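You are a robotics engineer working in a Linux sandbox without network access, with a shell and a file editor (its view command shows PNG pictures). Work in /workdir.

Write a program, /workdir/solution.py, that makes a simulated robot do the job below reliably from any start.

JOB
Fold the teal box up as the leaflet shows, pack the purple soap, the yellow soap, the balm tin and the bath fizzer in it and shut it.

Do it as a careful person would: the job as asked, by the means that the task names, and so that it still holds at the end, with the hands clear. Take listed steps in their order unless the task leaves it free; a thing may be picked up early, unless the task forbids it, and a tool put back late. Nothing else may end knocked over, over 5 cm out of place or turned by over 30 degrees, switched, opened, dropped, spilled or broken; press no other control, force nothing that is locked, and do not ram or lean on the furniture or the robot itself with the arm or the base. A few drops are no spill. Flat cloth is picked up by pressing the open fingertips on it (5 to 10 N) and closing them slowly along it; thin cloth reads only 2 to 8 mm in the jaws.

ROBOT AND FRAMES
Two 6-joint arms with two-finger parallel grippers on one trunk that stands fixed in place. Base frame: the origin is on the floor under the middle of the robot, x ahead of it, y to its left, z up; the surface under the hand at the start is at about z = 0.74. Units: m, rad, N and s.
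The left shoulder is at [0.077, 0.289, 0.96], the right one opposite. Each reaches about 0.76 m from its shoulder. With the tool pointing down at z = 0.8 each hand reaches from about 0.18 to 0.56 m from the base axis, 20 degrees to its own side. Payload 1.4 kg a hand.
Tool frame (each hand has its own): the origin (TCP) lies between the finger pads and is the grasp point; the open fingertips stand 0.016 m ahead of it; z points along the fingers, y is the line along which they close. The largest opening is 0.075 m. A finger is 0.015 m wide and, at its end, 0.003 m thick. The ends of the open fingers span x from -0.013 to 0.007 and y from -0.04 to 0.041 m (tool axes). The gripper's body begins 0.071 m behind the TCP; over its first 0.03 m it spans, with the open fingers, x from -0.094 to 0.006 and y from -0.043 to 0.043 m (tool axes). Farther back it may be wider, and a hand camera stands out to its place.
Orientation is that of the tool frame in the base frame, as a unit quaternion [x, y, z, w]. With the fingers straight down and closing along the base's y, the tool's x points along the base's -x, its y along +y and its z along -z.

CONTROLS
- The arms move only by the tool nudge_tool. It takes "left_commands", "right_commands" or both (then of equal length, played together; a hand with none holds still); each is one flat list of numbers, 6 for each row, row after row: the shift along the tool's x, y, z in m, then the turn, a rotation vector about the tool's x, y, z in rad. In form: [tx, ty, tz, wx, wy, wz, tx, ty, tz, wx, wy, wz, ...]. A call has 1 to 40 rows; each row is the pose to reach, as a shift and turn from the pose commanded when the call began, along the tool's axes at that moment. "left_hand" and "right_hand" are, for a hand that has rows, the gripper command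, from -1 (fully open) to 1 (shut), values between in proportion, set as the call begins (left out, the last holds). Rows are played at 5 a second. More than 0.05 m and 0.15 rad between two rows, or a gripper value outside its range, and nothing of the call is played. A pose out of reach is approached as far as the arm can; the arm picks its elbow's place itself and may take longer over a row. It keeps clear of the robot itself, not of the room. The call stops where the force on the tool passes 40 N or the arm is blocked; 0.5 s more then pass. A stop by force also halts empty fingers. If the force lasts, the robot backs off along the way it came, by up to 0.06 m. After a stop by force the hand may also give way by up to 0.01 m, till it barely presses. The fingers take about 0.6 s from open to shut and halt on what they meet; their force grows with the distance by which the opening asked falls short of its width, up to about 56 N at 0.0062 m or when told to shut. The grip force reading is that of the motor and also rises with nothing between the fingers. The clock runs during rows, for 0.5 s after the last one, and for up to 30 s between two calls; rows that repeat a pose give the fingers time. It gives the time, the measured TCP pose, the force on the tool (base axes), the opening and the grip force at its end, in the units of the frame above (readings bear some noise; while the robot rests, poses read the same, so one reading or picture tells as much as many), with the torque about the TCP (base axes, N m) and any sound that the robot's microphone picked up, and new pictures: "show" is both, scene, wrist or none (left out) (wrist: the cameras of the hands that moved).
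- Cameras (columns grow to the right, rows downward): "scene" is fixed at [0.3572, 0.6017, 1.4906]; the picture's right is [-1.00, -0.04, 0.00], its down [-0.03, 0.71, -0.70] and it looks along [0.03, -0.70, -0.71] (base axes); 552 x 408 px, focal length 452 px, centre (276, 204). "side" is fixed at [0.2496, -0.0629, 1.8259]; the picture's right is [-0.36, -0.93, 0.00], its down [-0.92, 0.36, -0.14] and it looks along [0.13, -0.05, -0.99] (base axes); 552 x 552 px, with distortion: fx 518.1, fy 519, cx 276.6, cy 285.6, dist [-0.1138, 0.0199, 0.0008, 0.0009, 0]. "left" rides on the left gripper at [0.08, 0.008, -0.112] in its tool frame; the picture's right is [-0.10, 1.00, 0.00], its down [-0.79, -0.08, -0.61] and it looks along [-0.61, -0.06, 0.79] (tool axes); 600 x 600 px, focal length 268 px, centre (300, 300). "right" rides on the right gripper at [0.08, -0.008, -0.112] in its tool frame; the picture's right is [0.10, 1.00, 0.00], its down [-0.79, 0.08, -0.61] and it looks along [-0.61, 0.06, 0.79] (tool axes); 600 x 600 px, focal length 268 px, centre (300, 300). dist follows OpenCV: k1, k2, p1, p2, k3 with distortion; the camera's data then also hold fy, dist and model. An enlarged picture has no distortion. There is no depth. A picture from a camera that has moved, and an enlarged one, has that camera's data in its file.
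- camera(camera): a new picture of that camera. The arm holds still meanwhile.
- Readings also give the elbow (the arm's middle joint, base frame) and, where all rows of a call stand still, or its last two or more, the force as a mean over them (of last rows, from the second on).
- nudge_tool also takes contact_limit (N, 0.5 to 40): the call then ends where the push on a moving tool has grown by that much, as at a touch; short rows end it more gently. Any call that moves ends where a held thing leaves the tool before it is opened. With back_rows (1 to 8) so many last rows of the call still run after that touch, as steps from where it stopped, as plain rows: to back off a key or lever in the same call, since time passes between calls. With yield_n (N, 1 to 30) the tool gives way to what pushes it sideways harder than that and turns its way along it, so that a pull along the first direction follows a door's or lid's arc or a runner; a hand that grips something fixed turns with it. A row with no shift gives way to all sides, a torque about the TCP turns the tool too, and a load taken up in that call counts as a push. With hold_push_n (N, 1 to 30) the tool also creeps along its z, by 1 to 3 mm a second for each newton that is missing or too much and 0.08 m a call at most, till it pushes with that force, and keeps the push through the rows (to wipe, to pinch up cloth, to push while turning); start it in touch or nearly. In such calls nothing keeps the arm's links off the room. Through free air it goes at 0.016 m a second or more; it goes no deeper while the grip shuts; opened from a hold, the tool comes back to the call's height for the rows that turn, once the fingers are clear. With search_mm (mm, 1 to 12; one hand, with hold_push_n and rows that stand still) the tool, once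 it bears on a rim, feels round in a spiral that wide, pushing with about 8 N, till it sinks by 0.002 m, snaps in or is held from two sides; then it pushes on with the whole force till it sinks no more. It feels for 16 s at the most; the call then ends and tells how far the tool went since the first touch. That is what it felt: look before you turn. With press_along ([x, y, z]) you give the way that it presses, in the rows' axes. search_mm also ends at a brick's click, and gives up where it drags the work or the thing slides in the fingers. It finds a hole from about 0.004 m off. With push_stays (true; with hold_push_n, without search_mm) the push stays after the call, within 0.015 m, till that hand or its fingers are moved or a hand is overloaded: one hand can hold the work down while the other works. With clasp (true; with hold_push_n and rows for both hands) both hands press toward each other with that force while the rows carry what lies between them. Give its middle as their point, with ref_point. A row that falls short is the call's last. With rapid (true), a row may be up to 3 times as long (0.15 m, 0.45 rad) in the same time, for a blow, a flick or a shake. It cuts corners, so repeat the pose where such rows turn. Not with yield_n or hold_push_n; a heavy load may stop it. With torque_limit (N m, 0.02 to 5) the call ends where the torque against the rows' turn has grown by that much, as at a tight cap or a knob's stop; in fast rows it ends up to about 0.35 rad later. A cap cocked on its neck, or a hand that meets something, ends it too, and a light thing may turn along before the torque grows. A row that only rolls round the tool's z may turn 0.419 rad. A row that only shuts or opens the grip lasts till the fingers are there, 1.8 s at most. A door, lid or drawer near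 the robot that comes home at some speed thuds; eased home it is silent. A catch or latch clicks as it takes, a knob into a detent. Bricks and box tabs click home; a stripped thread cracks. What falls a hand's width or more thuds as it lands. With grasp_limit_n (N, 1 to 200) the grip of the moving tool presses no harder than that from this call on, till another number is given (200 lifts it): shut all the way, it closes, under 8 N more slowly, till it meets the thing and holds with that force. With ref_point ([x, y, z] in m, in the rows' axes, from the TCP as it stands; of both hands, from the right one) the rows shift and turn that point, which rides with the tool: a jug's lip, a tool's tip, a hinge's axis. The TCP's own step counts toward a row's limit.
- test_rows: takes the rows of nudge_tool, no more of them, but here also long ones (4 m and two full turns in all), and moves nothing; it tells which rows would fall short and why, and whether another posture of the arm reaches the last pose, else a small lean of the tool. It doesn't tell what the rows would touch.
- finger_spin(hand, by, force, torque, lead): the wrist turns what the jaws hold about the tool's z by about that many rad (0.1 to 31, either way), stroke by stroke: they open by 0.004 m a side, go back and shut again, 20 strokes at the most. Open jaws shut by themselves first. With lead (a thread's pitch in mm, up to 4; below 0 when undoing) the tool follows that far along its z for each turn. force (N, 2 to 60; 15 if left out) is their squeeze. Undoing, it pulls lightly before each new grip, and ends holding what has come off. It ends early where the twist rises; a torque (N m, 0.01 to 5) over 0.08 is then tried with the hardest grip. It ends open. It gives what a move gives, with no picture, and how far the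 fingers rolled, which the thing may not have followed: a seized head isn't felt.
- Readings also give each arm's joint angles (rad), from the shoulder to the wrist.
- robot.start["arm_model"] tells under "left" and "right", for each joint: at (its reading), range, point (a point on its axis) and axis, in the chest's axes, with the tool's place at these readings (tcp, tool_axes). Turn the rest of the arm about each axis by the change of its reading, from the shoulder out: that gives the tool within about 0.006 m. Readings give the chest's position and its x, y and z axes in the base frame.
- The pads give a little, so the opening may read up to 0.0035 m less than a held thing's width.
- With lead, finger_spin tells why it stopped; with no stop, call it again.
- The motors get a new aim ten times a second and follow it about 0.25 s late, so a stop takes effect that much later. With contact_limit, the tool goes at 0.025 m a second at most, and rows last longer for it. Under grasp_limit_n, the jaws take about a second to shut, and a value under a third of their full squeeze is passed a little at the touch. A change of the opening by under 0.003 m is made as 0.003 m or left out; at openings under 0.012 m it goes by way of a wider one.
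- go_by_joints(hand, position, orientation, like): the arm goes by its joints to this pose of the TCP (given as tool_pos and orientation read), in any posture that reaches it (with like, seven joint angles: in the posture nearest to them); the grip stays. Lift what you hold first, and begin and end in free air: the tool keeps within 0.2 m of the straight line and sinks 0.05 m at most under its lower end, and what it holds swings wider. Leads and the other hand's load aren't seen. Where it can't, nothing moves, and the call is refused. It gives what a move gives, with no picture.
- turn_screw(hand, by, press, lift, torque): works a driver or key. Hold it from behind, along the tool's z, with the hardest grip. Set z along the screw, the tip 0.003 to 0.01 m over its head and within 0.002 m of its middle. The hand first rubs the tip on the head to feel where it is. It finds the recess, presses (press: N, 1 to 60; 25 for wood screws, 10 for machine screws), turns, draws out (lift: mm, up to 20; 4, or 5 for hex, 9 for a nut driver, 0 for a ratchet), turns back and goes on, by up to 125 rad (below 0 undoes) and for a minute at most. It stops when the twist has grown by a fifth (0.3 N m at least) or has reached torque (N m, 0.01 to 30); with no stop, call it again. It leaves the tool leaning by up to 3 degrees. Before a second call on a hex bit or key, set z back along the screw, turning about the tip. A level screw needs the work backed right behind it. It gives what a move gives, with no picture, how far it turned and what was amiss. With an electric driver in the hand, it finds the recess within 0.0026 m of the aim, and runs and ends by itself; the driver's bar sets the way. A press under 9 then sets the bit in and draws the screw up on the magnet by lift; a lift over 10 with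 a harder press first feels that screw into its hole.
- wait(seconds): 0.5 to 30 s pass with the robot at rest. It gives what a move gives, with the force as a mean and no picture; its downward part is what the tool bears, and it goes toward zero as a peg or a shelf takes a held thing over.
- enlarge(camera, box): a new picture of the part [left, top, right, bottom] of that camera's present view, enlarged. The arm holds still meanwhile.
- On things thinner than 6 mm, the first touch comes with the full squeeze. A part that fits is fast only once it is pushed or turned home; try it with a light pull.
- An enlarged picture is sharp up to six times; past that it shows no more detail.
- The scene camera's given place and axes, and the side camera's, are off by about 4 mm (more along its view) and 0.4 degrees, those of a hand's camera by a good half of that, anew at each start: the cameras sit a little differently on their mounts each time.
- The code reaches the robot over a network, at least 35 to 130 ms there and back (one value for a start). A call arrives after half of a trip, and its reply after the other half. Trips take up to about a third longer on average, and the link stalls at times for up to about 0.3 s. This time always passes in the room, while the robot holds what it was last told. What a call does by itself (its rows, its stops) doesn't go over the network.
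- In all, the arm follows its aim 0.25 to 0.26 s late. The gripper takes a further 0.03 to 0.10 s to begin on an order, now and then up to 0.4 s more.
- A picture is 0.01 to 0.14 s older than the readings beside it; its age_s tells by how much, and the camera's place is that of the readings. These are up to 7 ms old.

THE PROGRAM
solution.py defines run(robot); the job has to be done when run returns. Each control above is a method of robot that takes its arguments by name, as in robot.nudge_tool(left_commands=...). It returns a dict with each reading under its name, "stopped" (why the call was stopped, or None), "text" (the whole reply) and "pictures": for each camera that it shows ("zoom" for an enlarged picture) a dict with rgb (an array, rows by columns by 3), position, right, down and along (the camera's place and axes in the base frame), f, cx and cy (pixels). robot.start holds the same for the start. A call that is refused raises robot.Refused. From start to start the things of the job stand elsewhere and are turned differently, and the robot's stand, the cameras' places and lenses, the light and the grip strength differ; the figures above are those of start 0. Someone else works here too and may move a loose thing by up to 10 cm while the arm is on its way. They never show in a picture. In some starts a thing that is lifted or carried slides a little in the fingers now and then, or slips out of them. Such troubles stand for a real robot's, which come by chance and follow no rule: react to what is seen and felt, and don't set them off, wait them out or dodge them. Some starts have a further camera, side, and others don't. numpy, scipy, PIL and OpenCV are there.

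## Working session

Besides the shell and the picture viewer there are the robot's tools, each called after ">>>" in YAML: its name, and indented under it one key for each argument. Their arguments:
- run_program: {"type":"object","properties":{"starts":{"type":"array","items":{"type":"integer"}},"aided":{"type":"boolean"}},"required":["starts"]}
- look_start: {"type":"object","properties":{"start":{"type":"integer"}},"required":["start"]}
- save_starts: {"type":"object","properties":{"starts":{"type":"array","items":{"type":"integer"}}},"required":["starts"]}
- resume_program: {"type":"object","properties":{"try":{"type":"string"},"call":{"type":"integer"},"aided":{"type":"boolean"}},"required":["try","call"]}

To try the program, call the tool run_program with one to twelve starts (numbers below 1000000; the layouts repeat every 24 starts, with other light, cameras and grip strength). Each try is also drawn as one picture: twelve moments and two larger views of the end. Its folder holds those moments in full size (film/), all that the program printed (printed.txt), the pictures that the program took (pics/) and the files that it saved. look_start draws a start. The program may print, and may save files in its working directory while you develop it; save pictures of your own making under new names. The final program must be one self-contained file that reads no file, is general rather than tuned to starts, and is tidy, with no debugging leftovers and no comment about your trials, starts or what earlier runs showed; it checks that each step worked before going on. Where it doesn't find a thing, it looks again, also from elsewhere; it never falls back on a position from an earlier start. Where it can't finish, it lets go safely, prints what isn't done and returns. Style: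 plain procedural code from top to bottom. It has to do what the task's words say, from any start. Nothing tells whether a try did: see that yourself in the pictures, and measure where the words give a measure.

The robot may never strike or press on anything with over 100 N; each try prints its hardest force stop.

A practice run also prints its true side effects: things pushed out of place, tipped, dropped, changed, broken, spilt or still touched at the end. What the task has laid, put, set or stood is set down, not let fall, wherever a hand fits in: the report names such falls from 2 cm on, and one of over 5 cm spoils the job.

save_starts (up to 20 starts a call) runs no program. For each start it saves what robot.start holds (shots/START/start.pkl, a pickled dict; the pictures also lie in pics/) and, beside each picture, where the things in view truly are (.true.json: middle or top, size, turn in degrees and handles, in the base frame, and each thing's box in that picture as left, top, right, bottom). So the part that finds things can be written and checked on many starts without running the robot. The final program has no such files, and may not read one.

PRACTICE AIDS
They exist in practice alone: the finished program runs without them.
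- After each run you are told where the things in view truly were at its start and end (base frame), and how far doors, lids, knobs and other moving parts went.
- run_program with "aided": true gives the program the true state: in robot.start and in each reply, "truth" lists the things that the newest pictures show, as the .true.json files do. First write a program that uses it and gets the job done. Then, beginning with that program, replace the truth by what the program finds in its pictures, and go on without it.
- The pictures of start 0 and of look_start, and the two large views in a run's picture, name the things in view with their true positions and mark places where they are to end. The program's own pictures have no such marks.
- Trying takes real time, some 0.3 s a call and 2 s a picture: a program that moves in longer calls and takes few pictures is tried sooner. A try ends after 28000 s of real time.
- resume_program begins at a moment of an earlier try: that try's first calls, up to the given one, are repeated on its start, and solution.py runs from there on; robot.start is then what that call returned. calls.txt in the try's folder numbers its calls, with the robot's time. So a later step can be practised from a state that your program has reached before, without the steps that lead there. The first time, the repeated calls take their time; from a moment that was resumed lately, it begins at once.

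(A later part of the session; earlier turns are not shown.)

```bash
cd /workdir && cat src/d_fold.py
```

```text
# ---------------------------------------------------------------- folding a flap

def crease(h, name, width, along, camera):
    """Break the crease of a flap that lies flat.

    One fingertip holds the card down inside the crease, the other is squeezed on the flap's edge and rolls it up."""
    def astride(gap, roll, height=0.0, force=(0, 0), share=0.0):
        span = gap + 0.004
        place = [width - 0.068, HALF + height] + share * polar(span, roll)
        return at_hinge(h, hinge(name, along), camera, -roll, place, (share - 0.5) * span, force)

    move({OTHER[h]: aside(OTHER[h]), h: pose(Rz(camera - 180) @ DOWN, home(h)[:3, 3] + [0.06, 0, -0.04])}, by_joints=True)
    move({h: astride(OPEN, -2, 0.06)}, by_joints=True)
    look(h)
    move({h: astride(OPEN, -2, 0.008)}, step=0.02)
    settle({h: astride(OPEN, -2, 0.008)})
    move({h: [astride(OPEN, -2, 0, (0, -n), 0.5) for n in (0, 8, 22)]}, step=0.01, linger=1)
    move({h: astride(0.066, -2, 0, (0, -22), 0.5)}, {h: 0.035}, linger=4, grasp_limit_n=16)
    LOG('squeezed', name, jaws(h), in_hinge(h, hinge(name, along), jaws(h) / 2))
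    for roll in np.linspace(2, 530 * width, 4):
        if jaws(h) < 0.045:
            raise Failed(f'the finger slid off the {name}')
        move({h: astride(jaws(h), roll, 0, (-2, -24))}, step=0.006)
    LOG('rolled', name, jaws(h), TRUE(h, name))
    move({h: astride(0.064, 10, 0, (0, -8))}, step=0.012)
    move({h: astride(0.07, 2, 0.002)}, {h: OPEN}, step=0.012, grasp_limit_n=200)
    move({h: astride(OPEN, -2, 0.06)})
    S.folds[name] = 15
    look(h, name)
    LOG('creased', name, S.folds[name], TRUE(h, name))
    if S.folds[name] < 7:
        raise Failed(f'the {name} could not be creased')


def fold_over(h, name, width, along, camera, hold, far, seconds):
    """Take a creased flap up by its edge, fold it to `far` degrees and keep it there; it springs back to over half."""
    g, F, low, gap = OTHER[h], hinge(name, along), 0.62 * width, 0.026

    def finger(y, z, force=(0, 0)):
        return at_hinge(h, F, camera, 14, (y, z), gap / 2, force)

    def on_edge(angle):
        return finger(*polar(width, angle) - [0, 0.008])

    def on_face(angle):
        return finger(*polar(low, angle) + polar(HALF, angle - 90))

    move({h: finger(width + 0.01, 0.06), g: pin(g, hold, 0.07)}, {h: gap, g: SHUT}, by_joints=True)
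    move({h: [finger(width + 0.01, 0.012), finger(width + 0.008, 0)], g: [pin(g, hold, 0.012), pin(g, hold)]}, step=0.018)
    move({h: finger(width + 0.008, 0, (0, -6)), g: pin(g, hold, 0, 26)}, step=0.012, linger=1)
    felt_table = np.clip(in_hinge(h, F, gap / 2)[1] + HALF, -0.005, 0.005)
    F = shifted(F, [0, 0, felt_table])
    move({h: [finger(width + 0.006, 0), finger(width - 0.002, 0, (-3, 0))]}, step=0.01, linger=1)
    LOG('at edge', name, round(1000 * felt_table, 1), in_hinge(h, F, gap / 2) - [width, 0], felt(h).round(1), TRUE(h, name))
    move({h: finger(width - 0.005, 0.006, (-4, 1))}, step=0.008)
    push_along(h, [on_edge(a) for a in (42, 56, 70, 84)], 13)
    push_along(h, [on_face(a) for a in np.linspace(100, far, 1 + int(np.ceil((far - 100) / 16)))], 13)
    LOG('far', TRUE(h, name), in_hinge(h, F, 0.013), felt(h).round(1), felt(g).round(1))
    pause(seconds)
    S.folds[name] = 0.57 * far
    clear = polar(width, S.folds[name])[0] + 0.012
    move({h: [on_face(a) for a in np.linspace(far, S.folds[name], 4)[1:]] + [finger(clear, low), finger(clear, 0.06)],
          g: [pin(g, hold, 0, 26)] * 3 + [pin(g, hold), pin(g, hold, 0.05)]}, step=0.02)
    seen = locate(take_views(), [name])
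    LOG('set', name, seen, S.folds[name], S.place, TRUE(h, name))
    if not seen:
        find_box(name)


# ---------------------------------------------------------------- the sides and their ears

def on_base(h):
    """Where a hand holds the base down, out of the other hand's way."""
    return own_side(h, spot(0, 0.058, Rx(-22) @ DOWN))


def crease_side(h):
    name = h + ' side'
    place_box(FLAT_PLACE, 0.02, name)
    if S.folds[name] < 7:
        crease('left', name, 0.043, -0.02 if h == 'left' else 0.03, 180)


def fold_side(h):
    name = h + ' side'
    place_box(FLAT_PLACE, 0.035, name)
    fold_over(h, name, 0.043, 0, 180, on_base(OTHER[h]), 142, 8)
    if S.folds[name] < 68:
        raise Failed(f'the {name} does not stay up')


def ear_pose(h, end, angle, force=0.0, clear=0.0, height=0.0):
    """The shut fingertips low against the outer face of an ear at this angle; `end` is -1 in front and 1 behind."""
    c, s = cos_sin(angle)
    out, inward = np.array([end * c, -s, 0]), np.array([-end * s, -c, 0])
    place = [end * 0.0733, 0.0925, 0.012 + height] + 0.037 * out - (HALF + 0.005 + clear) * inward
    roll = np.interp(angle, [0, 60], [-122, -135]) if end < 0 else 20
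    R = Rx(-np.interp(angle, [30, 110], [28, 14])) @ Rz(roll) @ DOWN
    B = box_frame()
    return pressing(h, B @ own_side(h, pose(R, place - R @ TIP)), B[:3, :3] @ (force * inward * [1, SIGN[h], 1]))


def fold_ears(h):
    """Push a side's ears in, far enough for them to stay across the box."""
    g, ears = OTHER[h], {1: h + ' back ear', -1: h + ' front ear'}
    place_box(FLAT_PLACE, 0.035, h + ' side', *ears.values())
    hold = on_base(g)
    move({g: pin(g, hold, 0.07)}, {g: SHUT, h: SHUT}, by_joints=True)
    move({g: [pin(g, hold, 0.015), pin(g, hold), pin(g, hold, 0, 15)]}, step=0.015)
    for end in [end for end, name in ears.items() if S.folds[name] < 72]:
        move({h: ear_pose(h, end, 0, 0, 0.02, 0.06)}, by_joints=True)
        move({h: ear_pose(h, end, 0, 0, 0.02)}, step=0.02)
        move({h: [ear_pose(h, end, angle, np.interp(angle, [0, 25, 55], [1, 2.5, 1]))
                  for angle in (0, 12, 25, 40, 55, 70, 85, 100, 115, 130 if end > 0 else 145)]}, step=0.016)
        pause(4)
        move({h: [ear_pose(h, end, angle, 0, 0.003) for angle in (115, 95, 75)]
              + [ear_pose(h, end, 65, 0, 0.008, 0.06)]}, step=0.02)
        S.folds[ears[end]] = 85
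    move({g: [pin(g, hold), pin(g, hold, 0.07)]}, step=0.02)
    find_box(h + ' side', *ears.values())
    ALL('ears')
    if min(S.folds[name] for name in ears.values()) < 65:
        raise Failed(f'the {h} ears do not stay in')


# ---------------------------------------------------------------- the front wall

BEHIND_FRONT = spot(0.0315, 0.012, TURNED @ Rx(-28) @ DOWN)  # where the left hand holds the base of the turned box


def front(lean, place, outward=0.0, force=(0, 0)):
    """The right hand's aim at the front crease of the turned box."""
    return at_hinge('right', hinge('front'), 180, lean, place, outward, force)


def crease_front():
    """Hold the front wall down and tip the box up over it until the crease between them gives."""
    place_box(TURNED_PLACE, 0.013, 'left side', 'right side', 'front')
    if S.folds['front'] > 7:
        return
    F, hold = hinge('front'), spot(-0.0915, 0.008, TURNED @ Rx(30) @ DOWN)
    move({'right': pin('right', hold, 0.07)}, {'right': SHUT}, by_joints=True)
    grip_wall('left', on_wall('left', 'left side', 0.04, 90, 90 - S.folds['left side']), 14)
    move({'right': [pin('right', hold, 0.012), pin('right', hold), pin('right', hold, 0, 18)]}, step=0.015)
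    grip = aimed('left')

    def tipped(angle, force=0):
        G = F @ pose(Rx(-angle), 0) @ np.linalg.inv(F)
        upright = pose(Ry(0.85 * angle * np.sign(F[:3, 0] @ grip[:3, 1])), 0)
        return pressing('left', G @ grip @ upright, force * G[:3, 2])

    move({'left': [tipped(a, n) for a, n in ((10, 1.5), (20, 3), (28, 3.5), (36, 3))]}, step=0.012)
    pause(2)
    LOG('tipped', TRUE('right', 'front wall'))
    move({'left': [tipped(a) for a in (30, 20, 12)]}, step=0.015)
    move({'left': [tipped(a) for a in (9, 6, 3, 0)],
          'right': [pin('right', hold, 0, 3)] + [pin('right', hold, z) for z in (0.004, 0.01, 0.07)]}, step=0.015)
    let_go('left')
    S.folds['front'] = 10
    find_box('front')
    if S.folds['front'] < 6:
        raise Failed('the front wall could not be creased')


def crease_top():
    """Lift the front flap, grip it down to the wall's top and bend it there."""
    place_box(TURNED_PLACE, 0.025, 'front', 'top')
    if S.folds['top'] > 14:
        return
    gap, top = 0.04, polar(0.044, 55)
    move({'right': front(35, (0.106, 0.05), gap / 2), 'left': pin('left', BEHIND_FRONT, 0.07)},
         {'right': gap, 'left': SHUT}, by_joints=True)
    move({'right': [front(35, (0.104, 0.012), gap / 2), front(35, (0.102, 0.001), gap / 2)],
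          'left': [pin('left', BEHIND_FRONT, 0.012), pin('left', BEHIND_FRONT)]}, step=0.018)
    move({'right': front(35, (0.084, 0.001), gap / 2, (-1, 0)), 'left': pin('left', BEHIND_FRONT, 0, 18)}, step=0.012)
    move({'right': [front(35, polar(r, a), gap / 2, polar(2, a + 90)) for r, a in ((0.072, 10), (0.058, 28), (0.046, 48))]},
         step=0.014)
    move({'right': front(35, top, force=polar(2, 145))}, {'right': 0.016}, step=0.008)
    move({}, {'right': SHUT}, linger=3, grasp_limit_n=50)
    LOG('gripped', jaws('right'), TRUE('right', *FRONT), in_hinge('right', hinge('front')))
    if jaws('right') < 0.001:
        raise Failed('the front flap is not between the fingers')
    move({'right': [front(lean, top, force=polar(n, 145)) for lean, n in ((22, -1), (10, -3), (0, -4), (-8, -3))]},
         step=0.014, linger=2)
    LOG('bent', TRUE('right', *FRONT))
    move({'right': front(10, top)}, step=0.025)
    move({'right': front(20, top)}, {'right': 0.05}, linger=1, grasp_limit_n=200)
    move({'right': front(30, polar(0.105, 50)), 'left': [pin('left', BEHIND_FRONT), pin('left', BEHIND_FRONT, 0.07)]},
         step=0.025)
    S.folds.update(front=25, top=21)
    find_box('front', 'top')
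    ALL('top')
    if S.folds['front'] + S.folds['top'] < 30:
        raise Failed('the top of the front wall could not be creased')


def leading(gap, lean, place, force=(0, 0)):
    """The right hand's aim with its inner fingertip at this place."""
    return front(lean, place, -gap / 2 - 0.002, force)


def roll_front():
    """Push the front wall up and its flap over the ears, and bend the inner wall down behind them.

    The ears bind under the flap while the wall leans on them, so the hand pulls outward as it presses them down."""
    narrow, wide = 0.016, 0.042
    move({'right': leading(narrow, 20, (0.11, 0.09)), 'left': pin('left', BEHIND_FRONT, 0.07)},
         {'right': narrow, 'left': SHUT}, by_joints=True)
    move({'right': [leading(narrow, 20, (0.11, z)) for z in (0.07, 0.055, 0.045)],
          'left': [pin('left', BEHIND_FRONT, 0.012), pin('left', BEHIND_FRONT), pin('left', BEHIND_FRONT, 0, 18)]}, step=0.015)
    move({'right': [leading(narrow, 20, place, force) for place, force in (
        ((0.06, 0.05), (-1, 0)), ((0.025, 0.067), (-2, 0)), ((-0.005, 0.07), (-3, 0)), ((-0.022, 0.067), (-3, -2)),
        ((-0.032, 0.057), (-1, -5)))]}, step=0.012)
    TELL('over')
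    for lean, z, force in ((16, 0.051, (0, -14)), (8, 0.046, (0, -19)), (3, 0.043, (2, -20)), (3, 0.041, (4.5, -20))):
        move({'right': leading(narrow, lean, (-0.035, z), force)}, step=0.008, linger=1)
        TELL(('iron', lean, force))
    move({'right': leading(narrow, -5, (-0.028, 0.041), (0, -7))}, step=0.008, linger=1)
    for gap in (0.029, wide):
        move({'right': leading(gap, -5, (-0.029, 0.04), (0, -6))}, {'right': gap}, step=0.008, linger=1)
    TELL('spread')
    move({'right': leading(wide, 0, (-0.031, 0.04), (0, -16))}, step=0.006, linger=2)
    TELL('bent')
    push_along('right', [leading(wide, 0, (-0.032, z)) for z in (0.018, 0.012, 0.009)], 12, 0.006)
    TELL('down')
    if in_hinge('right', hinge('front'))[1] > 0.022:
        raise Failed('the inner wall does not go down')


def seat_front():
    """Pinch the inner wall upright, slide its tabs into their slots and press it home from above."""
    move({}, {'right': SHUT}, linger=5, grasp_limit_n=50)
    TELL('pinched')
    move({}, {'right': SHUT}, linger=2, grasp_limit_n=10)
    middle, low = in_hinge('right', hinge('front'))
    for n in (10, 15, 19):
        move({'right': front(0, (middle, low), force=(0, -n))}, step=0.006, linger=1)
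        TELL(('seat', n, S.reply['right_finger_force']))
    middle = in_hinge('right', hinge('front'))[0]
    move({'right': front(0, (middle, low))}, step=0.012)
    move({}, {'right': 0.022}, linger=1, grasp_limit_n=200)
    move({'right': front(0, (middle, 0.056))}, step=0.02)
    TELL('free')
    move({}, {'right': SHUT}, linger=2)
    settle({'right': front(0, (middle - 0.001, 0.054))})
    move({'right': [front(0, (middle - 0.001, 0.044), force=(0, -n)) for n in (0, 8, 16, 24)]}, step=0.008, linger=2)
    TELL('pressed')
    move({'right': [front(0, (middle - 0.001, 0.047)), front(0, (middle, 0.1))],
          'left': [pin('left', BEHIND_FRONT), pin('left', BEHIND_FRONT, 0.09)]}, step=0.02)


def lock_front():
    place_box(TURNED_PLACE, 0.025, 'front', 'top', 'inner')
    S.clicks = 0
    roll_front()
    seat_front()
    if not S.clicks:
        S.folds.update(front=55, top=50, inner=50)
        raise Failed('the tabs did not click home')
    S.folds.update({name: 90 for h in HANDS for name in ('front', 'top', 'inner', h + ' side', h + ' front ear')})
    find_box('front')
    if S.folds['front'] < 78:
        raise Failed('the front wall does not stay up')
```

```bash
cd /workdir && cat src/f_lid.py src/g_run.py
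```

```text
# ---------------------------------------------------------------- the lid

# For each flap of the lid: where the box has to lie; the flap's width, the place along its crease and the camera's
# direction for the left hand; where the right hand holds the lid, how far and how long the flap is folded; and the
# least angle at which it must stay. The wings have to pass the sides by themselves; the tuck keeps some spring.
LID_FLAPS = {
    'right wing': SimpleNamespace(place=TURNED_PLACE + [-0.011, 0, 0], edge=(0.034, -0.21, 270), least=86,
                                  fold=(spot(0.15, 0.055, TURNED @ Rx(28) @ Rz(120) @ DOWN), 166, 5)),
    'left wing': SimpleNamespace(place=TURNED_PLACE + [0.002, -0.005, 0], edge=(0.034, 0.22, 90), least=86,
                                 fold=(spot(0.155, -0.06, TURNED @ Rx(28) @ Rz(30) @ DOWN), 166, 5)),
    'tuck': SimpleNamespace(place=TURNED_PLACE, edge=(0.035, 0, 180), least=45,
                            fold=(spot(0.165, 0, TURNED @ Rx(25) @ DOWN), 108, 0.5))}
TUCK_GAP = 0.034  # the right hand's opening while it works on the lid


def crease_flap(name):
    place_box(LID_FLAPS[name].place, 0.018, name, about=0.2)
    if S.folds[name] < 7:
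        crease('left', name, *LID_FLAPS[name].edge)


def fold_flap(name):
    flap = LID_FLAPS[name]
    place_box(flap.place, 0.015, name, about=0.2)
    move({'right': aside('right'), 'left': pose(Rz(flap.edge[2] - 180) @ DOWN, (0.38, 0.18, 0.9))}, by_joints=True)
    fold_over('left', name, *flap.edge, *flap.fold)
    if S.folds[name] < flap.least:
        raise Failed(f'the {name} does not stay in')


def crease_back():
    """Lift the lid by its tuck to break the back wall's crease. A pull keeps the lid's own crease straight."""
    place_box(TURNED_PLACE, 0.02, 'tuck', 'back')
    if S.folds['back'] > 9:
        return
    hold = spot(0.071, 0, TURNED @ Rx(14) @ Rz(-25) @ DOWN)
    move({'right': pin('right', hold, 0.06)}, {'right': SHUT}, by_joints=True)
    grip_wall('left', on_wall('left', 'tuck', 0, 180, 35), 28)
    F, grip = hinge('back'), aimed('left')

    def swung(angle, pull=0):
        tip = apply(F @ pose(Rx(angle), 0) @ np.linalg.inv(F), apply(grip, TIP))
        R = turn(np.radians(0.65 * angle) * F[:3, 0]) @ grip[:3, :3]
        return pressing('left', pose(R, tip - R @ TIP), F[:3, :3] @ [0, *polar(pull, angle + 14)])

    move({'right': [pin('right', hold, 0.012), pin('right', hold), pin('right', hold, 0, 24)]}, step=0.015)
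    move({'left': [swung(angle, pull) for angle, pull in ((8, 3), (18, 8), (30, 10), (42, 10), (55, 7))]}, step=0.012)
    LOG('lifted', TRUE('left', *LID), felt('left').round(1))
    pause(2.5)
    move({'left': [swung(45, 2), swung(30), swung(18)]}, step=0.02)
    move({'right': [pin('right', hold), pin('right', hold, 0.07)]}, step=0.015)
    move({}, {'left': 0.05}, linger=2, grasp_limit_n=200)
    move({'left': shifted(aimed('left'), [0, 0, 0.06])})
    S.folds.update(back=15, tuck=50)
    find_box('back')
    ALL('back')
    if S.folds['back'] < 9:
        raise Failed('the back wall could not be creased')


def behind(lean, place, force=(0, 0)):
    """The left hand's aim at the back crease of the turned box."""
    return at_hinge('left', hinge('back'), 180, lean, place, 0, force)


def raise_lid():
    """Get under the lid, stand the back wall up and push the lid over, with the right hand as a stop in front."""
    move({'left': behind(45, (0.23, 0.13)), 'right': front(35, (0.008, 0.07))}, {h: SHUT for h in HANDS}, by_joints=True)
    move({'left': [behind(60, place) for place in ((0.235, 0.03), (0.2, 0.012), (0.16, 0.015))],
          'right': [front(35, (0.008, 0.012)), front(35, (0.008, 0)), front(35, (0.008, 0), force=(0, -20))]}, step=0.02)
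    move({'left': [behind(lean, (y, z), (-n, 0)) for lean, y, z, n in (
        (60, 0.125, 0.05, 0), (60, 0.09, 0.075, 0.5), (58, 0.05, 0.087, 1), (52, 0.02, 0.088, 1.2),
        (45, -0.005, 0.086, 1.5))]}, step=0.013)
    push_along('left', [behind(lean, (y, z)) for lean, y, z in (
        (40, -0.018, 0.082), (36, -0.028, 0.078), (36, -0.038, 0.075), (36, -0.046, 0.072))], 8)
    move({'left': behind(36, (in_hinge('left', hinge('back'))[0] - 0.002, 0.069), (-0.5, -2))}, step=0.01)
    move({'right': [front(35, (0.008, 0.002)), front(25, (0.035, 0.02)), front(15, (0.035, 0.07))]}, step=0.02)
    move({'right': front(15, (0.04, 0.13))}, {'right': TUCK_GAP})
    S.folds.update(back=90, lid=55, tuck=50)
    look('right', 'lid')
    LOG('raised', S.place, S.folds['lid'], TRUE('left', *LID), in_hinge('left', hinge('back')), felt('left').round(1))
    if not 35 < S.folds['lid'] < 75:
        raise Failed('the lid does not lean over the box')


def tuck_in():
    """With the left hand as a stop behind the box, lead the tuck in behind the inner wall."""
    def on_tuck(tilt, slope, clear=0.0, force=0.0):
        """The outer fingertip on the tuck, the lid `tilt` degrees above level and the tuck `slope` degrees below."""
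        corner = [-0.153, 0.044 + clear] + polar(0.143, tilt)
        lean = np.degrees(np.arcsin((polar(0.023, tilt + slope)[1] + HALF) / (TUCK_GAP + 0.002))) - tilt + 9
        return front(lean, corner + polar(0.023, -slope) + polar(HALF, 90 - slope), TUCK_GAP / 2, (-force, 0))

    tilt = 90 - S.folds['lid']
    move({'right': [on_tuck(tilt, 54 - tilt, 0.03), on_tuck(tilt, 54 - tilt, 0.008)]}, step=0.02)
    move({'right': [on_tuck(tilt, 60 - tilt), on_tuck(26, 42, 0, 0.5)]}, step=0.01)
    TELL_LID('taken')
    move({'left': [behind(30, (0, 0.075)), behind(20, (0.025, 0.055)), behind(10, (0.02, 0.012)), behind(8, (0.006, 0.008))]},
         step=0.015)
    settle({'left': behind(8, (0.006, 0.008))})
    move({'left': [behind(8, (0.006, 0)), behind(8, (0.006, 0), (0, -20))]}, step=0.012)
    for tilt, slope in ((25, 52), (25, 66), (24, 80), (22, 92), (19, 98), (16, 100), (13, 100), (11.5, 98)):
        push_along('right', [on_tuck(tilt, slope, 0, 1)], 5.5, 0.008)
        TELL_LID((tilt, slope))
    move({'right': front(32, (0.012, 0.056), TUCK_GAP / 2)}, step=0.01)
    press_lid()
    move({'left': [behind(8, (0.009, 0.002)), behind(8, (0.03, 0.03)), behind(15, (0.09, 0.1))]}, step=0.015)


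def press_lid():
    """Press the lid's front edge down, and keep it there while its creases settle."""
    move({'right': [leading(TUCK_GAP, 12, (-0.026, z)) for z in (0.072, 0.05)]}, step=0.01)
    push_along('right', [leading(TUCK_GAP, 12, (-0.026, z)) for z in (0.047, 0.045, 0.044)], 10, 0.005)
    TELL_LID('down')
    pause(4)
    move({'right': leading(TUCK_GAP, 12, (-0.02, 0.11))}, step=0.015)


def measure_lid():
    """Tell from above whether the lid lies back, stands or is down. Gives the angle by which it is open."""
    views = views_from(DOWN, (0.30, 0.2, 0.95))
    states = [{**S.folds, 'back': back, 'lid': lid, 'tuck': tuck} for back, lid, tuck in
              ((14, 6, 50), (30, 15, 50), (50, 28, 50), (52, 49, 55), (89, 78, 94), (89, 91, 90))]
    S.folds = max(states, key=lambda folds: cover(views, folds))
    LOG('state', [round(cover(views, f)) for f in states])
    find_box('back', 'lid')
    ALL('lid')
    return 180 - S.folds['back'] - S.folds['lid']


def shut_box():
    ajar = measure_lid()
    if ajar > 30:
        place_box(TURNED_PLACE, 0.03, 'back', 'lid')
        raise_lid()
        tuck_in()
    elif ajar > 5:
        move({'right': leading(TUCK_GAP, 12, (-0.026, 0.12)), 'left': aside('left')}, {'right': TUCK_GAP}, by_joints=True)
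        press_lid()
    if measure_lid() > 5:
        raise Failed('the lid does not stay shut')


# ---------------------------------------------------------------- the job

def clear_table():
    persist(find_blank)
    for name in sorted(THINGS, key=lambda n: -abs(S.things.get(n, [0, 1])[1])):
        persist(park, name, tries=8)
    CHECK('cleared')


def fold_tray():
    for step in (crease_side, fold_side, fold_ears):
        for h in HANDS:
            persist(step, h)
        CHECK(step.__name__)
    for step in (crease_front, crease_top, lock_front):
        persist(step)
        CHECK(step.__name__)


def pack_things():
    for name in sorted(THINGS, key=lambda n: abs(S.things[n][1])):
        persist(pack, name, tries=8)
    S.things = {}
    CHECK('packed')


def shut_lid():
    for name in LID_FLAPS:
        persist(crease_flap, name)
        persist(fold_flap, name)
    CHECK('flaps')
    persist(crease_back)
    CHECK('back')
    persist(shut_box)


def run(robot):
    begin(robot)
    stages = {'making room': clear_table, 'folding the box up': fold_tray, 'packing the things': pack_things,
              'shutting the box': shut_lid}
    for done, stage in enumerate(stages.values()):
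        try:
            stage()
        except Failed as failure:
            back_off()
            print(f'Stopped because {failure}. Not done: {", ".join(list(stages)[done:])}.')
            return
    print('The box is folded, packed and shut.')
```

```bash
cd /workdir && cat src/e_carry.py dev/harness.py dev/m.sh dev/b.sh dev/l.sh
```

```text
# ---------------------------------------------------------------- moving the things

PAD = np.array([-0.003, 0.0, 0.009])  # the middle of a grip on a thing, in the tool frame
PARKING = {'left': [(0.29, 0.44), (0.39, 0.44), (0.29, 0.54), (0.39, 0.54)],
           'right': [(0.28, -0.37), (0.38, -0.37), (0.28, -0.47), (0.38, -0.47)]}
SLOTS = {'left': [(0.031, 0.042), (0.031, -0.034)], 'right': [(-0.02, 0.042), (-0.02, -0.034)]}


def find_thing(name):
    """Look for a thing from above both sides of the table, and from elsewhere if it isn't there."""
    for R, place in ((DOWN, (0.38, 0.30, 0.97)), (Ry(-30) @ DOWN, (0.52, 0.2, 0.95)),
                     (Rz(-60) @ DOWN, (0.33, 0.42, 0.94)), (Rz(-90) @ DOWN, (0.36, 0.12, 0.94)),
                     (Rz(40) @ Ry(-20) @ DOWN, (0.46, 0.36, 0.95)), (DOWN, (0.44, 0.12, 0.93)),
                     (DOWN, (0.30, 0.14, 0.95))):
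        seen = spot_things(views_from(R, place))
        S.things.update(seen)
        if name in seen:
            return
    raise Failed(f'the {name} was not found')


def grasp(place, camera, lean, height=0.0):
    """The fingers round a thing at this place, with the camera toward `camera` degrees."""
    R = Rz(camera - 180) @ DOWN @ Ry(lean)
    return pose(R, [place[0], place[1], TABLE + 0.014 + height] - R @ PAD)


def best_camera(h, name, place, lean, aligned):
    """The cost and the camera's direction of the handiest grasp at a place; `aligned` keeps it along the yaw."""
    inward = 180 + np.degrees(np.arctan2(place[1] - 0.3 * SIGN[h], place[0] - 0.06))
    rolls = (np.degrees(place[2]) - inward + 90) % 180 - 90 + np.array([-180, 0, 180]) if aligned else range(-120, 121, 10)

    def cost(roll):
        M = grasp(place, inward + roll, lean)
        margin = min(reach_margin(h, M), reach_margin(h, shifted(M, [0, 0, 0.07])))
        ahead = apply(M, [CAMERA, BODY])[:, 0]
        tips = apply(M, [[0, 0.043, 0], [0, -0.043, 0]])[:, :2]
        room = min([np.linalg.norm(tips - p[:2], axis=1).min() for n, p in S.things.items() if n != name] + [0.05])
        return (0.02 * abs(roll) + 100 * (abs(roll) > 150) + 3 * max(0, 4 - margin) + 0.2 * max(0, 18 - margin)
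                + 1000 * (max(0, 0.18 - ahead.min()) + 0.05 - room) + 100 * (h == 'right') * max(0, ahead.max() - 0.48))

    return min((cost(roll), inward + roll) for roll in rolls)


def plan_carry(h, name, goal, packing):
    """The lean of the hand and the camera's directions at the start and at the goal."""
    plans = []
    for lean in (0,) if packing else (0, 15, -15, 30, -30):
        first = best_camera(h, name, S.things[name], lean, THINGS[name].long)
        last = best_camera(h, name, goal, lean, THINGS[name].long or packing)
        plans.append((first[0] + last[0] + 0.1 * abs(lean), lean, first[1], last[1]))
    return min(plans)[1:]


def look_at(h, name):
    """Measure a thing from where the hand hovers, or else search for it. Tells how far it is from where it was."""
    place = S.things[name]
    seen = spot_things(take_views([h]))
    S.things.update(seen)
    if name not in seen:
        LOG('!!UNSEEN', name)
        find_thing(name)
        return np.inf
    return np.linalg.norm(seen[name][:2] - place[:2])


def pick_up(h, name, goal, packing):
    """Look at the thing from close by and grip it. Gives the plan for carrying it."""
    lean, camera, _ = plan_carry(h, name, goal, packing)
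    move({h: grasp(S.things[name], camera, lean, 0.07)}, {h: OPEN}, by_joints=True, linger=1)
    if look_at(h, name) > 0.015:
        raise Failed(f'the {name} has been moved')
    lean, camera, last = plan_carry(h, name, goal, packing)
    move({h: grasp(S.things[name], camera, lean, 0.06)}, by_joints=True)
    move({h: grasp(S.things[name], camera, lean)}, step=0.02, linger=1)
    move({}, {h: SHUT}, linger=3, grasp_limit_n=15)
    LOG('gripped', name, S.things[name], lean, round(camera), round(last), jaws(h))
    if abs(jaws(h) - THINGS[name].width) > 0.006:
        raise Failed(f'the {name} is not between the fingers')
    return lean, camera, last


def carry(h, name, goal, gate=None):
    """Carry a thing low over the table and set it down at the goal (x, y, yaw).

    A gate is the way into the box: a point outside it, a point inside it and the height between them."""
    lean, first, last = pick_up(h, name, goal, gate is not None)
    start, steps = S.things[name], np.linspace(0, 1, 9)
    places = start[:2] + steps[:, None] * ((gate[0] if gate else goal)[:2] - start[:2])
    crowded = any(np.linalg.norm(places - p[:2], axis=1).min() < 0.08 for n, p in S.things.items() if n != name)
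    path = [grasp(p, first + t * (last - first), lean, 0.034 if crowded else 0.014) for p, t in zip(places, steps)]
    if gate:
        path += [grasp(p, last, lean, gate[2]) for p in (gate[0], gate[0], gate[1], goal)]
    move({h: path}, step=0.025)
    move({h: grasp(goal, last, lean, 0.002 if gate else -0.001)}, step=0.012, linger=1)
    LOG('down', name, jaws(h), apply(where(h), PAD), felt(h).round(1))
    move({}, {h: THINGS[name].width + 0.011}, linger=1, grasp_limit_n=200)
    move({h: grasp(goal, last, lean, 0.08)}, step=0.025)
    S.things[name] = goal
    move({}, {h: OPEN}, linger=1)
    off = look_at(h, name)
    LOG('lies', name, off)


def parked(name):
    x, y, _ = S.things[name]
    return x < 0.42 and (y > 0.41 or y < -0.34)


def park(name):
    """Move a thing to the side, out of the way of the box."""
    if name not in S.things:
        find_thing(name)
    if not parked(name):
        h = 'left' if S.things[name][1] > 0 else 'right'
        others = np.array([p[:2] for n, p in S.things.items() if n != name] + [(0, 0)])
        place = max(PARKING[h], key=lambda p: min(0.09, np.linalg.norm(others - p, axis=1).min()))
        carry(h, name, np.array([*place, 0.0]))
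        go_home()
    if not parked(name):
        raise Failed(f'the {name} could not be moved aside')


def packed(name):
    x, y, _ = apply(np.linalg.inv(box_frame()), [*S.things[name][:2], TABLE])
    return abs(x) < 0.05 and abs(y) < 0.065


def pack(name):
    """Put a thing in a free quarter of the box: over the front wall from the right, between the ears from the left."""
    place_box(TURNED_PLACE, 0.025)
    if not packed(name):
        B, h = box_frame(), 'left' if S.things[name][1] > S.place[1] else 'right'
        others = np.array([p[:2] for n, p in S.things.items() if n != name])
        x, y = max(SLOTS[h] + SLOTS[OTHER[h]],
                   key=lambda p: min(0.045, np.linalg.norm(others - apply(B, [*p, 0])[:2], axis=1).min()))
        lane, height = (0, 0.036) if h == 'left' else (y, 0.05)
        goal = np.array([*apply(B, [x, y, 0])[:2], S.place[2] + np.pi / 2])
        move({OTHER[h]: aside(OTHER[h])}, by_joints=True)
        carry(h, name, goal, (apply(B, [0.125 * SIGN[h], lane, 0]), apply(B, [x, lane, 0]), height))
    if not packed(name):
        raise Failed(f'the {name} is not in the box')


import pickle, os, traceback
np.set_printoptions(precision=4, suppress=True, linewidth=200)
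def LOG(*a):
    with open('log.txt','a') as f: print('%.0f'%S.reply['t'],*[round(float(x),3) if isinstance(x,(float,np.floating)) else x for x in a],file=f)
class Spy:
    def __init__(s,r,n=0): s.r=r; s.n=n; s.start=r.start; s.Refused=r.Refused; s.truth={}; s.take(r.start)
    def take(s,r):
        if 'truth' in r: s.fresh={('tuck' if 'flap' in t['name'] else t['name'].replace('teal box ','').replace('teal ','').replace('lid wing','wing')):t for t in r['truth']}; s.truth.update(s.fresh)
    def __getattr__(s,k):
        def f(**kw):
            r=getattr(s.r,k)(**kw); s.n+=1; s.take(r)
            if k in('nudge_tool','wait'):
                if r['stopped'] or 'out of reach' in r['text']:
                    LOG('!!STOP',s.n,r['stopped'],[l[-110:] for l in r['text'].split('\n') if 'reach' in l]); S.stops=getattr(S,'stops',0)+1
                    if S.stops>getattr(S,'max_stops',8): raise RuntimeError('stops')
                for l in r['text'].split('\n'):
                    if any(w in l.lower() for w in('sound','click','thud','crack','heard')): LOG('!!',l[:150])
            return r
        return f
def TRUE(cam,*names):
    if not S.robot.truth: return None
    S.robot.camera(camera=cam); f=S.robot.fresh
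    return ' '.join('%s=%s'%(''.join(w[0] for w in n.split()) if ' ' in n else n,f[n].get('now',f[n].get('centre')) if n in f else '?') for n in names)
def ALL(tag=''):
    if not S.robot.truth: return
    t={}
    for c in ('left','right','scene'): S.robot.camera(camera=c); t.update(S.robot.fresh)
    LOG(tag,' '.join('%s=%s'%(''.join(w[0] for w in n.split()) if ' ' in n else n,v['now']) for n,v in sorted(t.items()) if 'now' in v and abs(v['now'])>0.5),[t['box'][k] for k in('centre','yaw','tilt')] if 'box' in t else '')
def SNAP(tag,cams=('scene',),half=90,at=(0,0,0.04)):
    for c in cams:
        if c in HANDS: im=S.robot.camera(camera=c)['pictures'][c]['rgb']
        else:
            p=S.robot.start['pictures'].get(c) or S.fixed.get(c)
            if p is None: continue
            d=apply(box_frame(),at)-p['position']; z=d@p['along']; u,v=p['cx']+p['f']*(d@p['right'])/z,p['cy']+p['f']*(d@p['down'])/z
            im=S.robot.enlarge(camera=c,box=[int(max(0,u-half)),int(max(0,v-half*.74)),int(min(552,u+half)),int(min(408 if c=='scene' else 552,v+half*.74))])['pictures']['zoom']['rgb']
        S.snaps=getattr(S,'snaps',0)+1
        cv2.imwrite('snap%02d_%s_%s.png'%(S.snaps,tag,c[:2]),im[...,::-1])
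def CHECK(name):
    pickle.dump(({k:v for k,v in vars(S).items() if k not in('robot','reply','snaps')},S.robot.n,S.robot.truth),open('ck_'+name+'.pkl','wb')); LOG('== checkpoint',name,'call',S.robot.n)
def START(robot,ck=None):
    begin(Spy(robot)); S.fixed={c:{k:v for k,v in p.items() if k!='rgb'} for c,p in robot.start['pictures'].items()}
    if ck:
        d,n,t=pickle.load(open('/workdir/runs/'+ck+'.pkl','rb')); vars(S).update(d); S.robot.n=n; S.robot.truth={**t,**S.robot.truth}
_run = run
def run(robot):
    try: main(robot)
    except Exception: LOG(traceback.format_exc()[-900:])
def ZOOM(h,tag,point,half=30):
    p=S.robot.camera(camera=h)['pictures'][h]; d=apply(reading(h),point)-p['position']; z=d@p['along']; u,v=p['cx']+p['f']*(d@p['right'])/z,p['cy']+p['f']*(d@p['down'])/z
    im=S.robot.enlarge(camera=h,box=[int(u-half),int(v-half),int(u+half),int(v+half)])['pictures']['zoom']['rgb']
    S.snaps=getattr(S,'snaps',0)+1; cv2.imwrite('snap%02d_%s.png'%(S.snaps,tag),im[...,::-1])
_play = play_rows
def play_rows(rows, gap, options):
    for h, r in rows.items():
        q = np.array(r); over = np.maximum(JOINT_LOW - q, q - JOINT_HIGH).max(0)
        if over.max() > -0.02: LOG('!!LIMIT', h, 'joint', int(over.argmax()) + 1, round(float(np.degrees(over.max())), 1), 'call', S.robot.n + 1, traceback.extract_stack()[-3].name)
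    _play(rows, gap, options)
_locate = locate
def locate(views, hinges=()):
    import copy
    before = copy.deepcopy({k: v for k, v in vars(S).items() if k not in ('robot', 'reply')})
    raw = copy.deepcopy(views)
    ok = _locate(views, hinges)
    a = agreement(views) if ok else 0
    if not ok or a < 0.975 or sum(v.matches for v in views) < 80:
        LOG('!!LOOK', ok, a, [v.matches for v in views], 'call', S.robot.n)
        if not ok: pickle.dump((before, raw, hinges), open('look%d.pkl' % S.robot.n, 'wb'))
    return ok

FRONT = ('front wall', 'wall top', 'inner wall')
LID = ('back wall', 'lid', 'tuck', 'left wing', 'right wing')
def TELL(tag):
    LOG(tag, jaws('right'), TRUE('right', *FRONT, 'left side', 'right side', 'left front ear', 'right front ear'), in_hinge('right', hinge('front'), -jaws('right') / 2 - 0.002), felt('right').round(1))
def TELL_LID(tag):
    LOG(tag, TRUE('left', 'back wall', 'lid', 'tuck'), in_hinge('right', hinge('front'), 0.017), felt('right').round(1))
#!/bin/bash
# m.sh  (main on stdin)
cat > /workdir/dev/main.py; cat /workdir/src/*.py /workdir/dev/harness.py /workdir/dev/main.py > /workdir/solution.py; python3 -m py_compile /workdir/solution.py && python3 -m pyflakes /workdir/solution.py 2>/dev/null | grep undefined
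#!/bin/bash
cat /workdir/src/*.py /workdir/dev/harness.py /workdir/dev/main.py > /workdir/solution.py; python3 -m py_compile /workdir/solution.py && python3 -m pyflakes /workdir/solution.py 2>/dev/null | grep undefined; true
#!/bin/bash
n=$(ls -d /workdir/runs/* | tail -1 | xargs basename | cut -d_ -f1)
for d in /workdir/runs/${n}_*; do echo "## $d"; cat $d/log.txt; done
```

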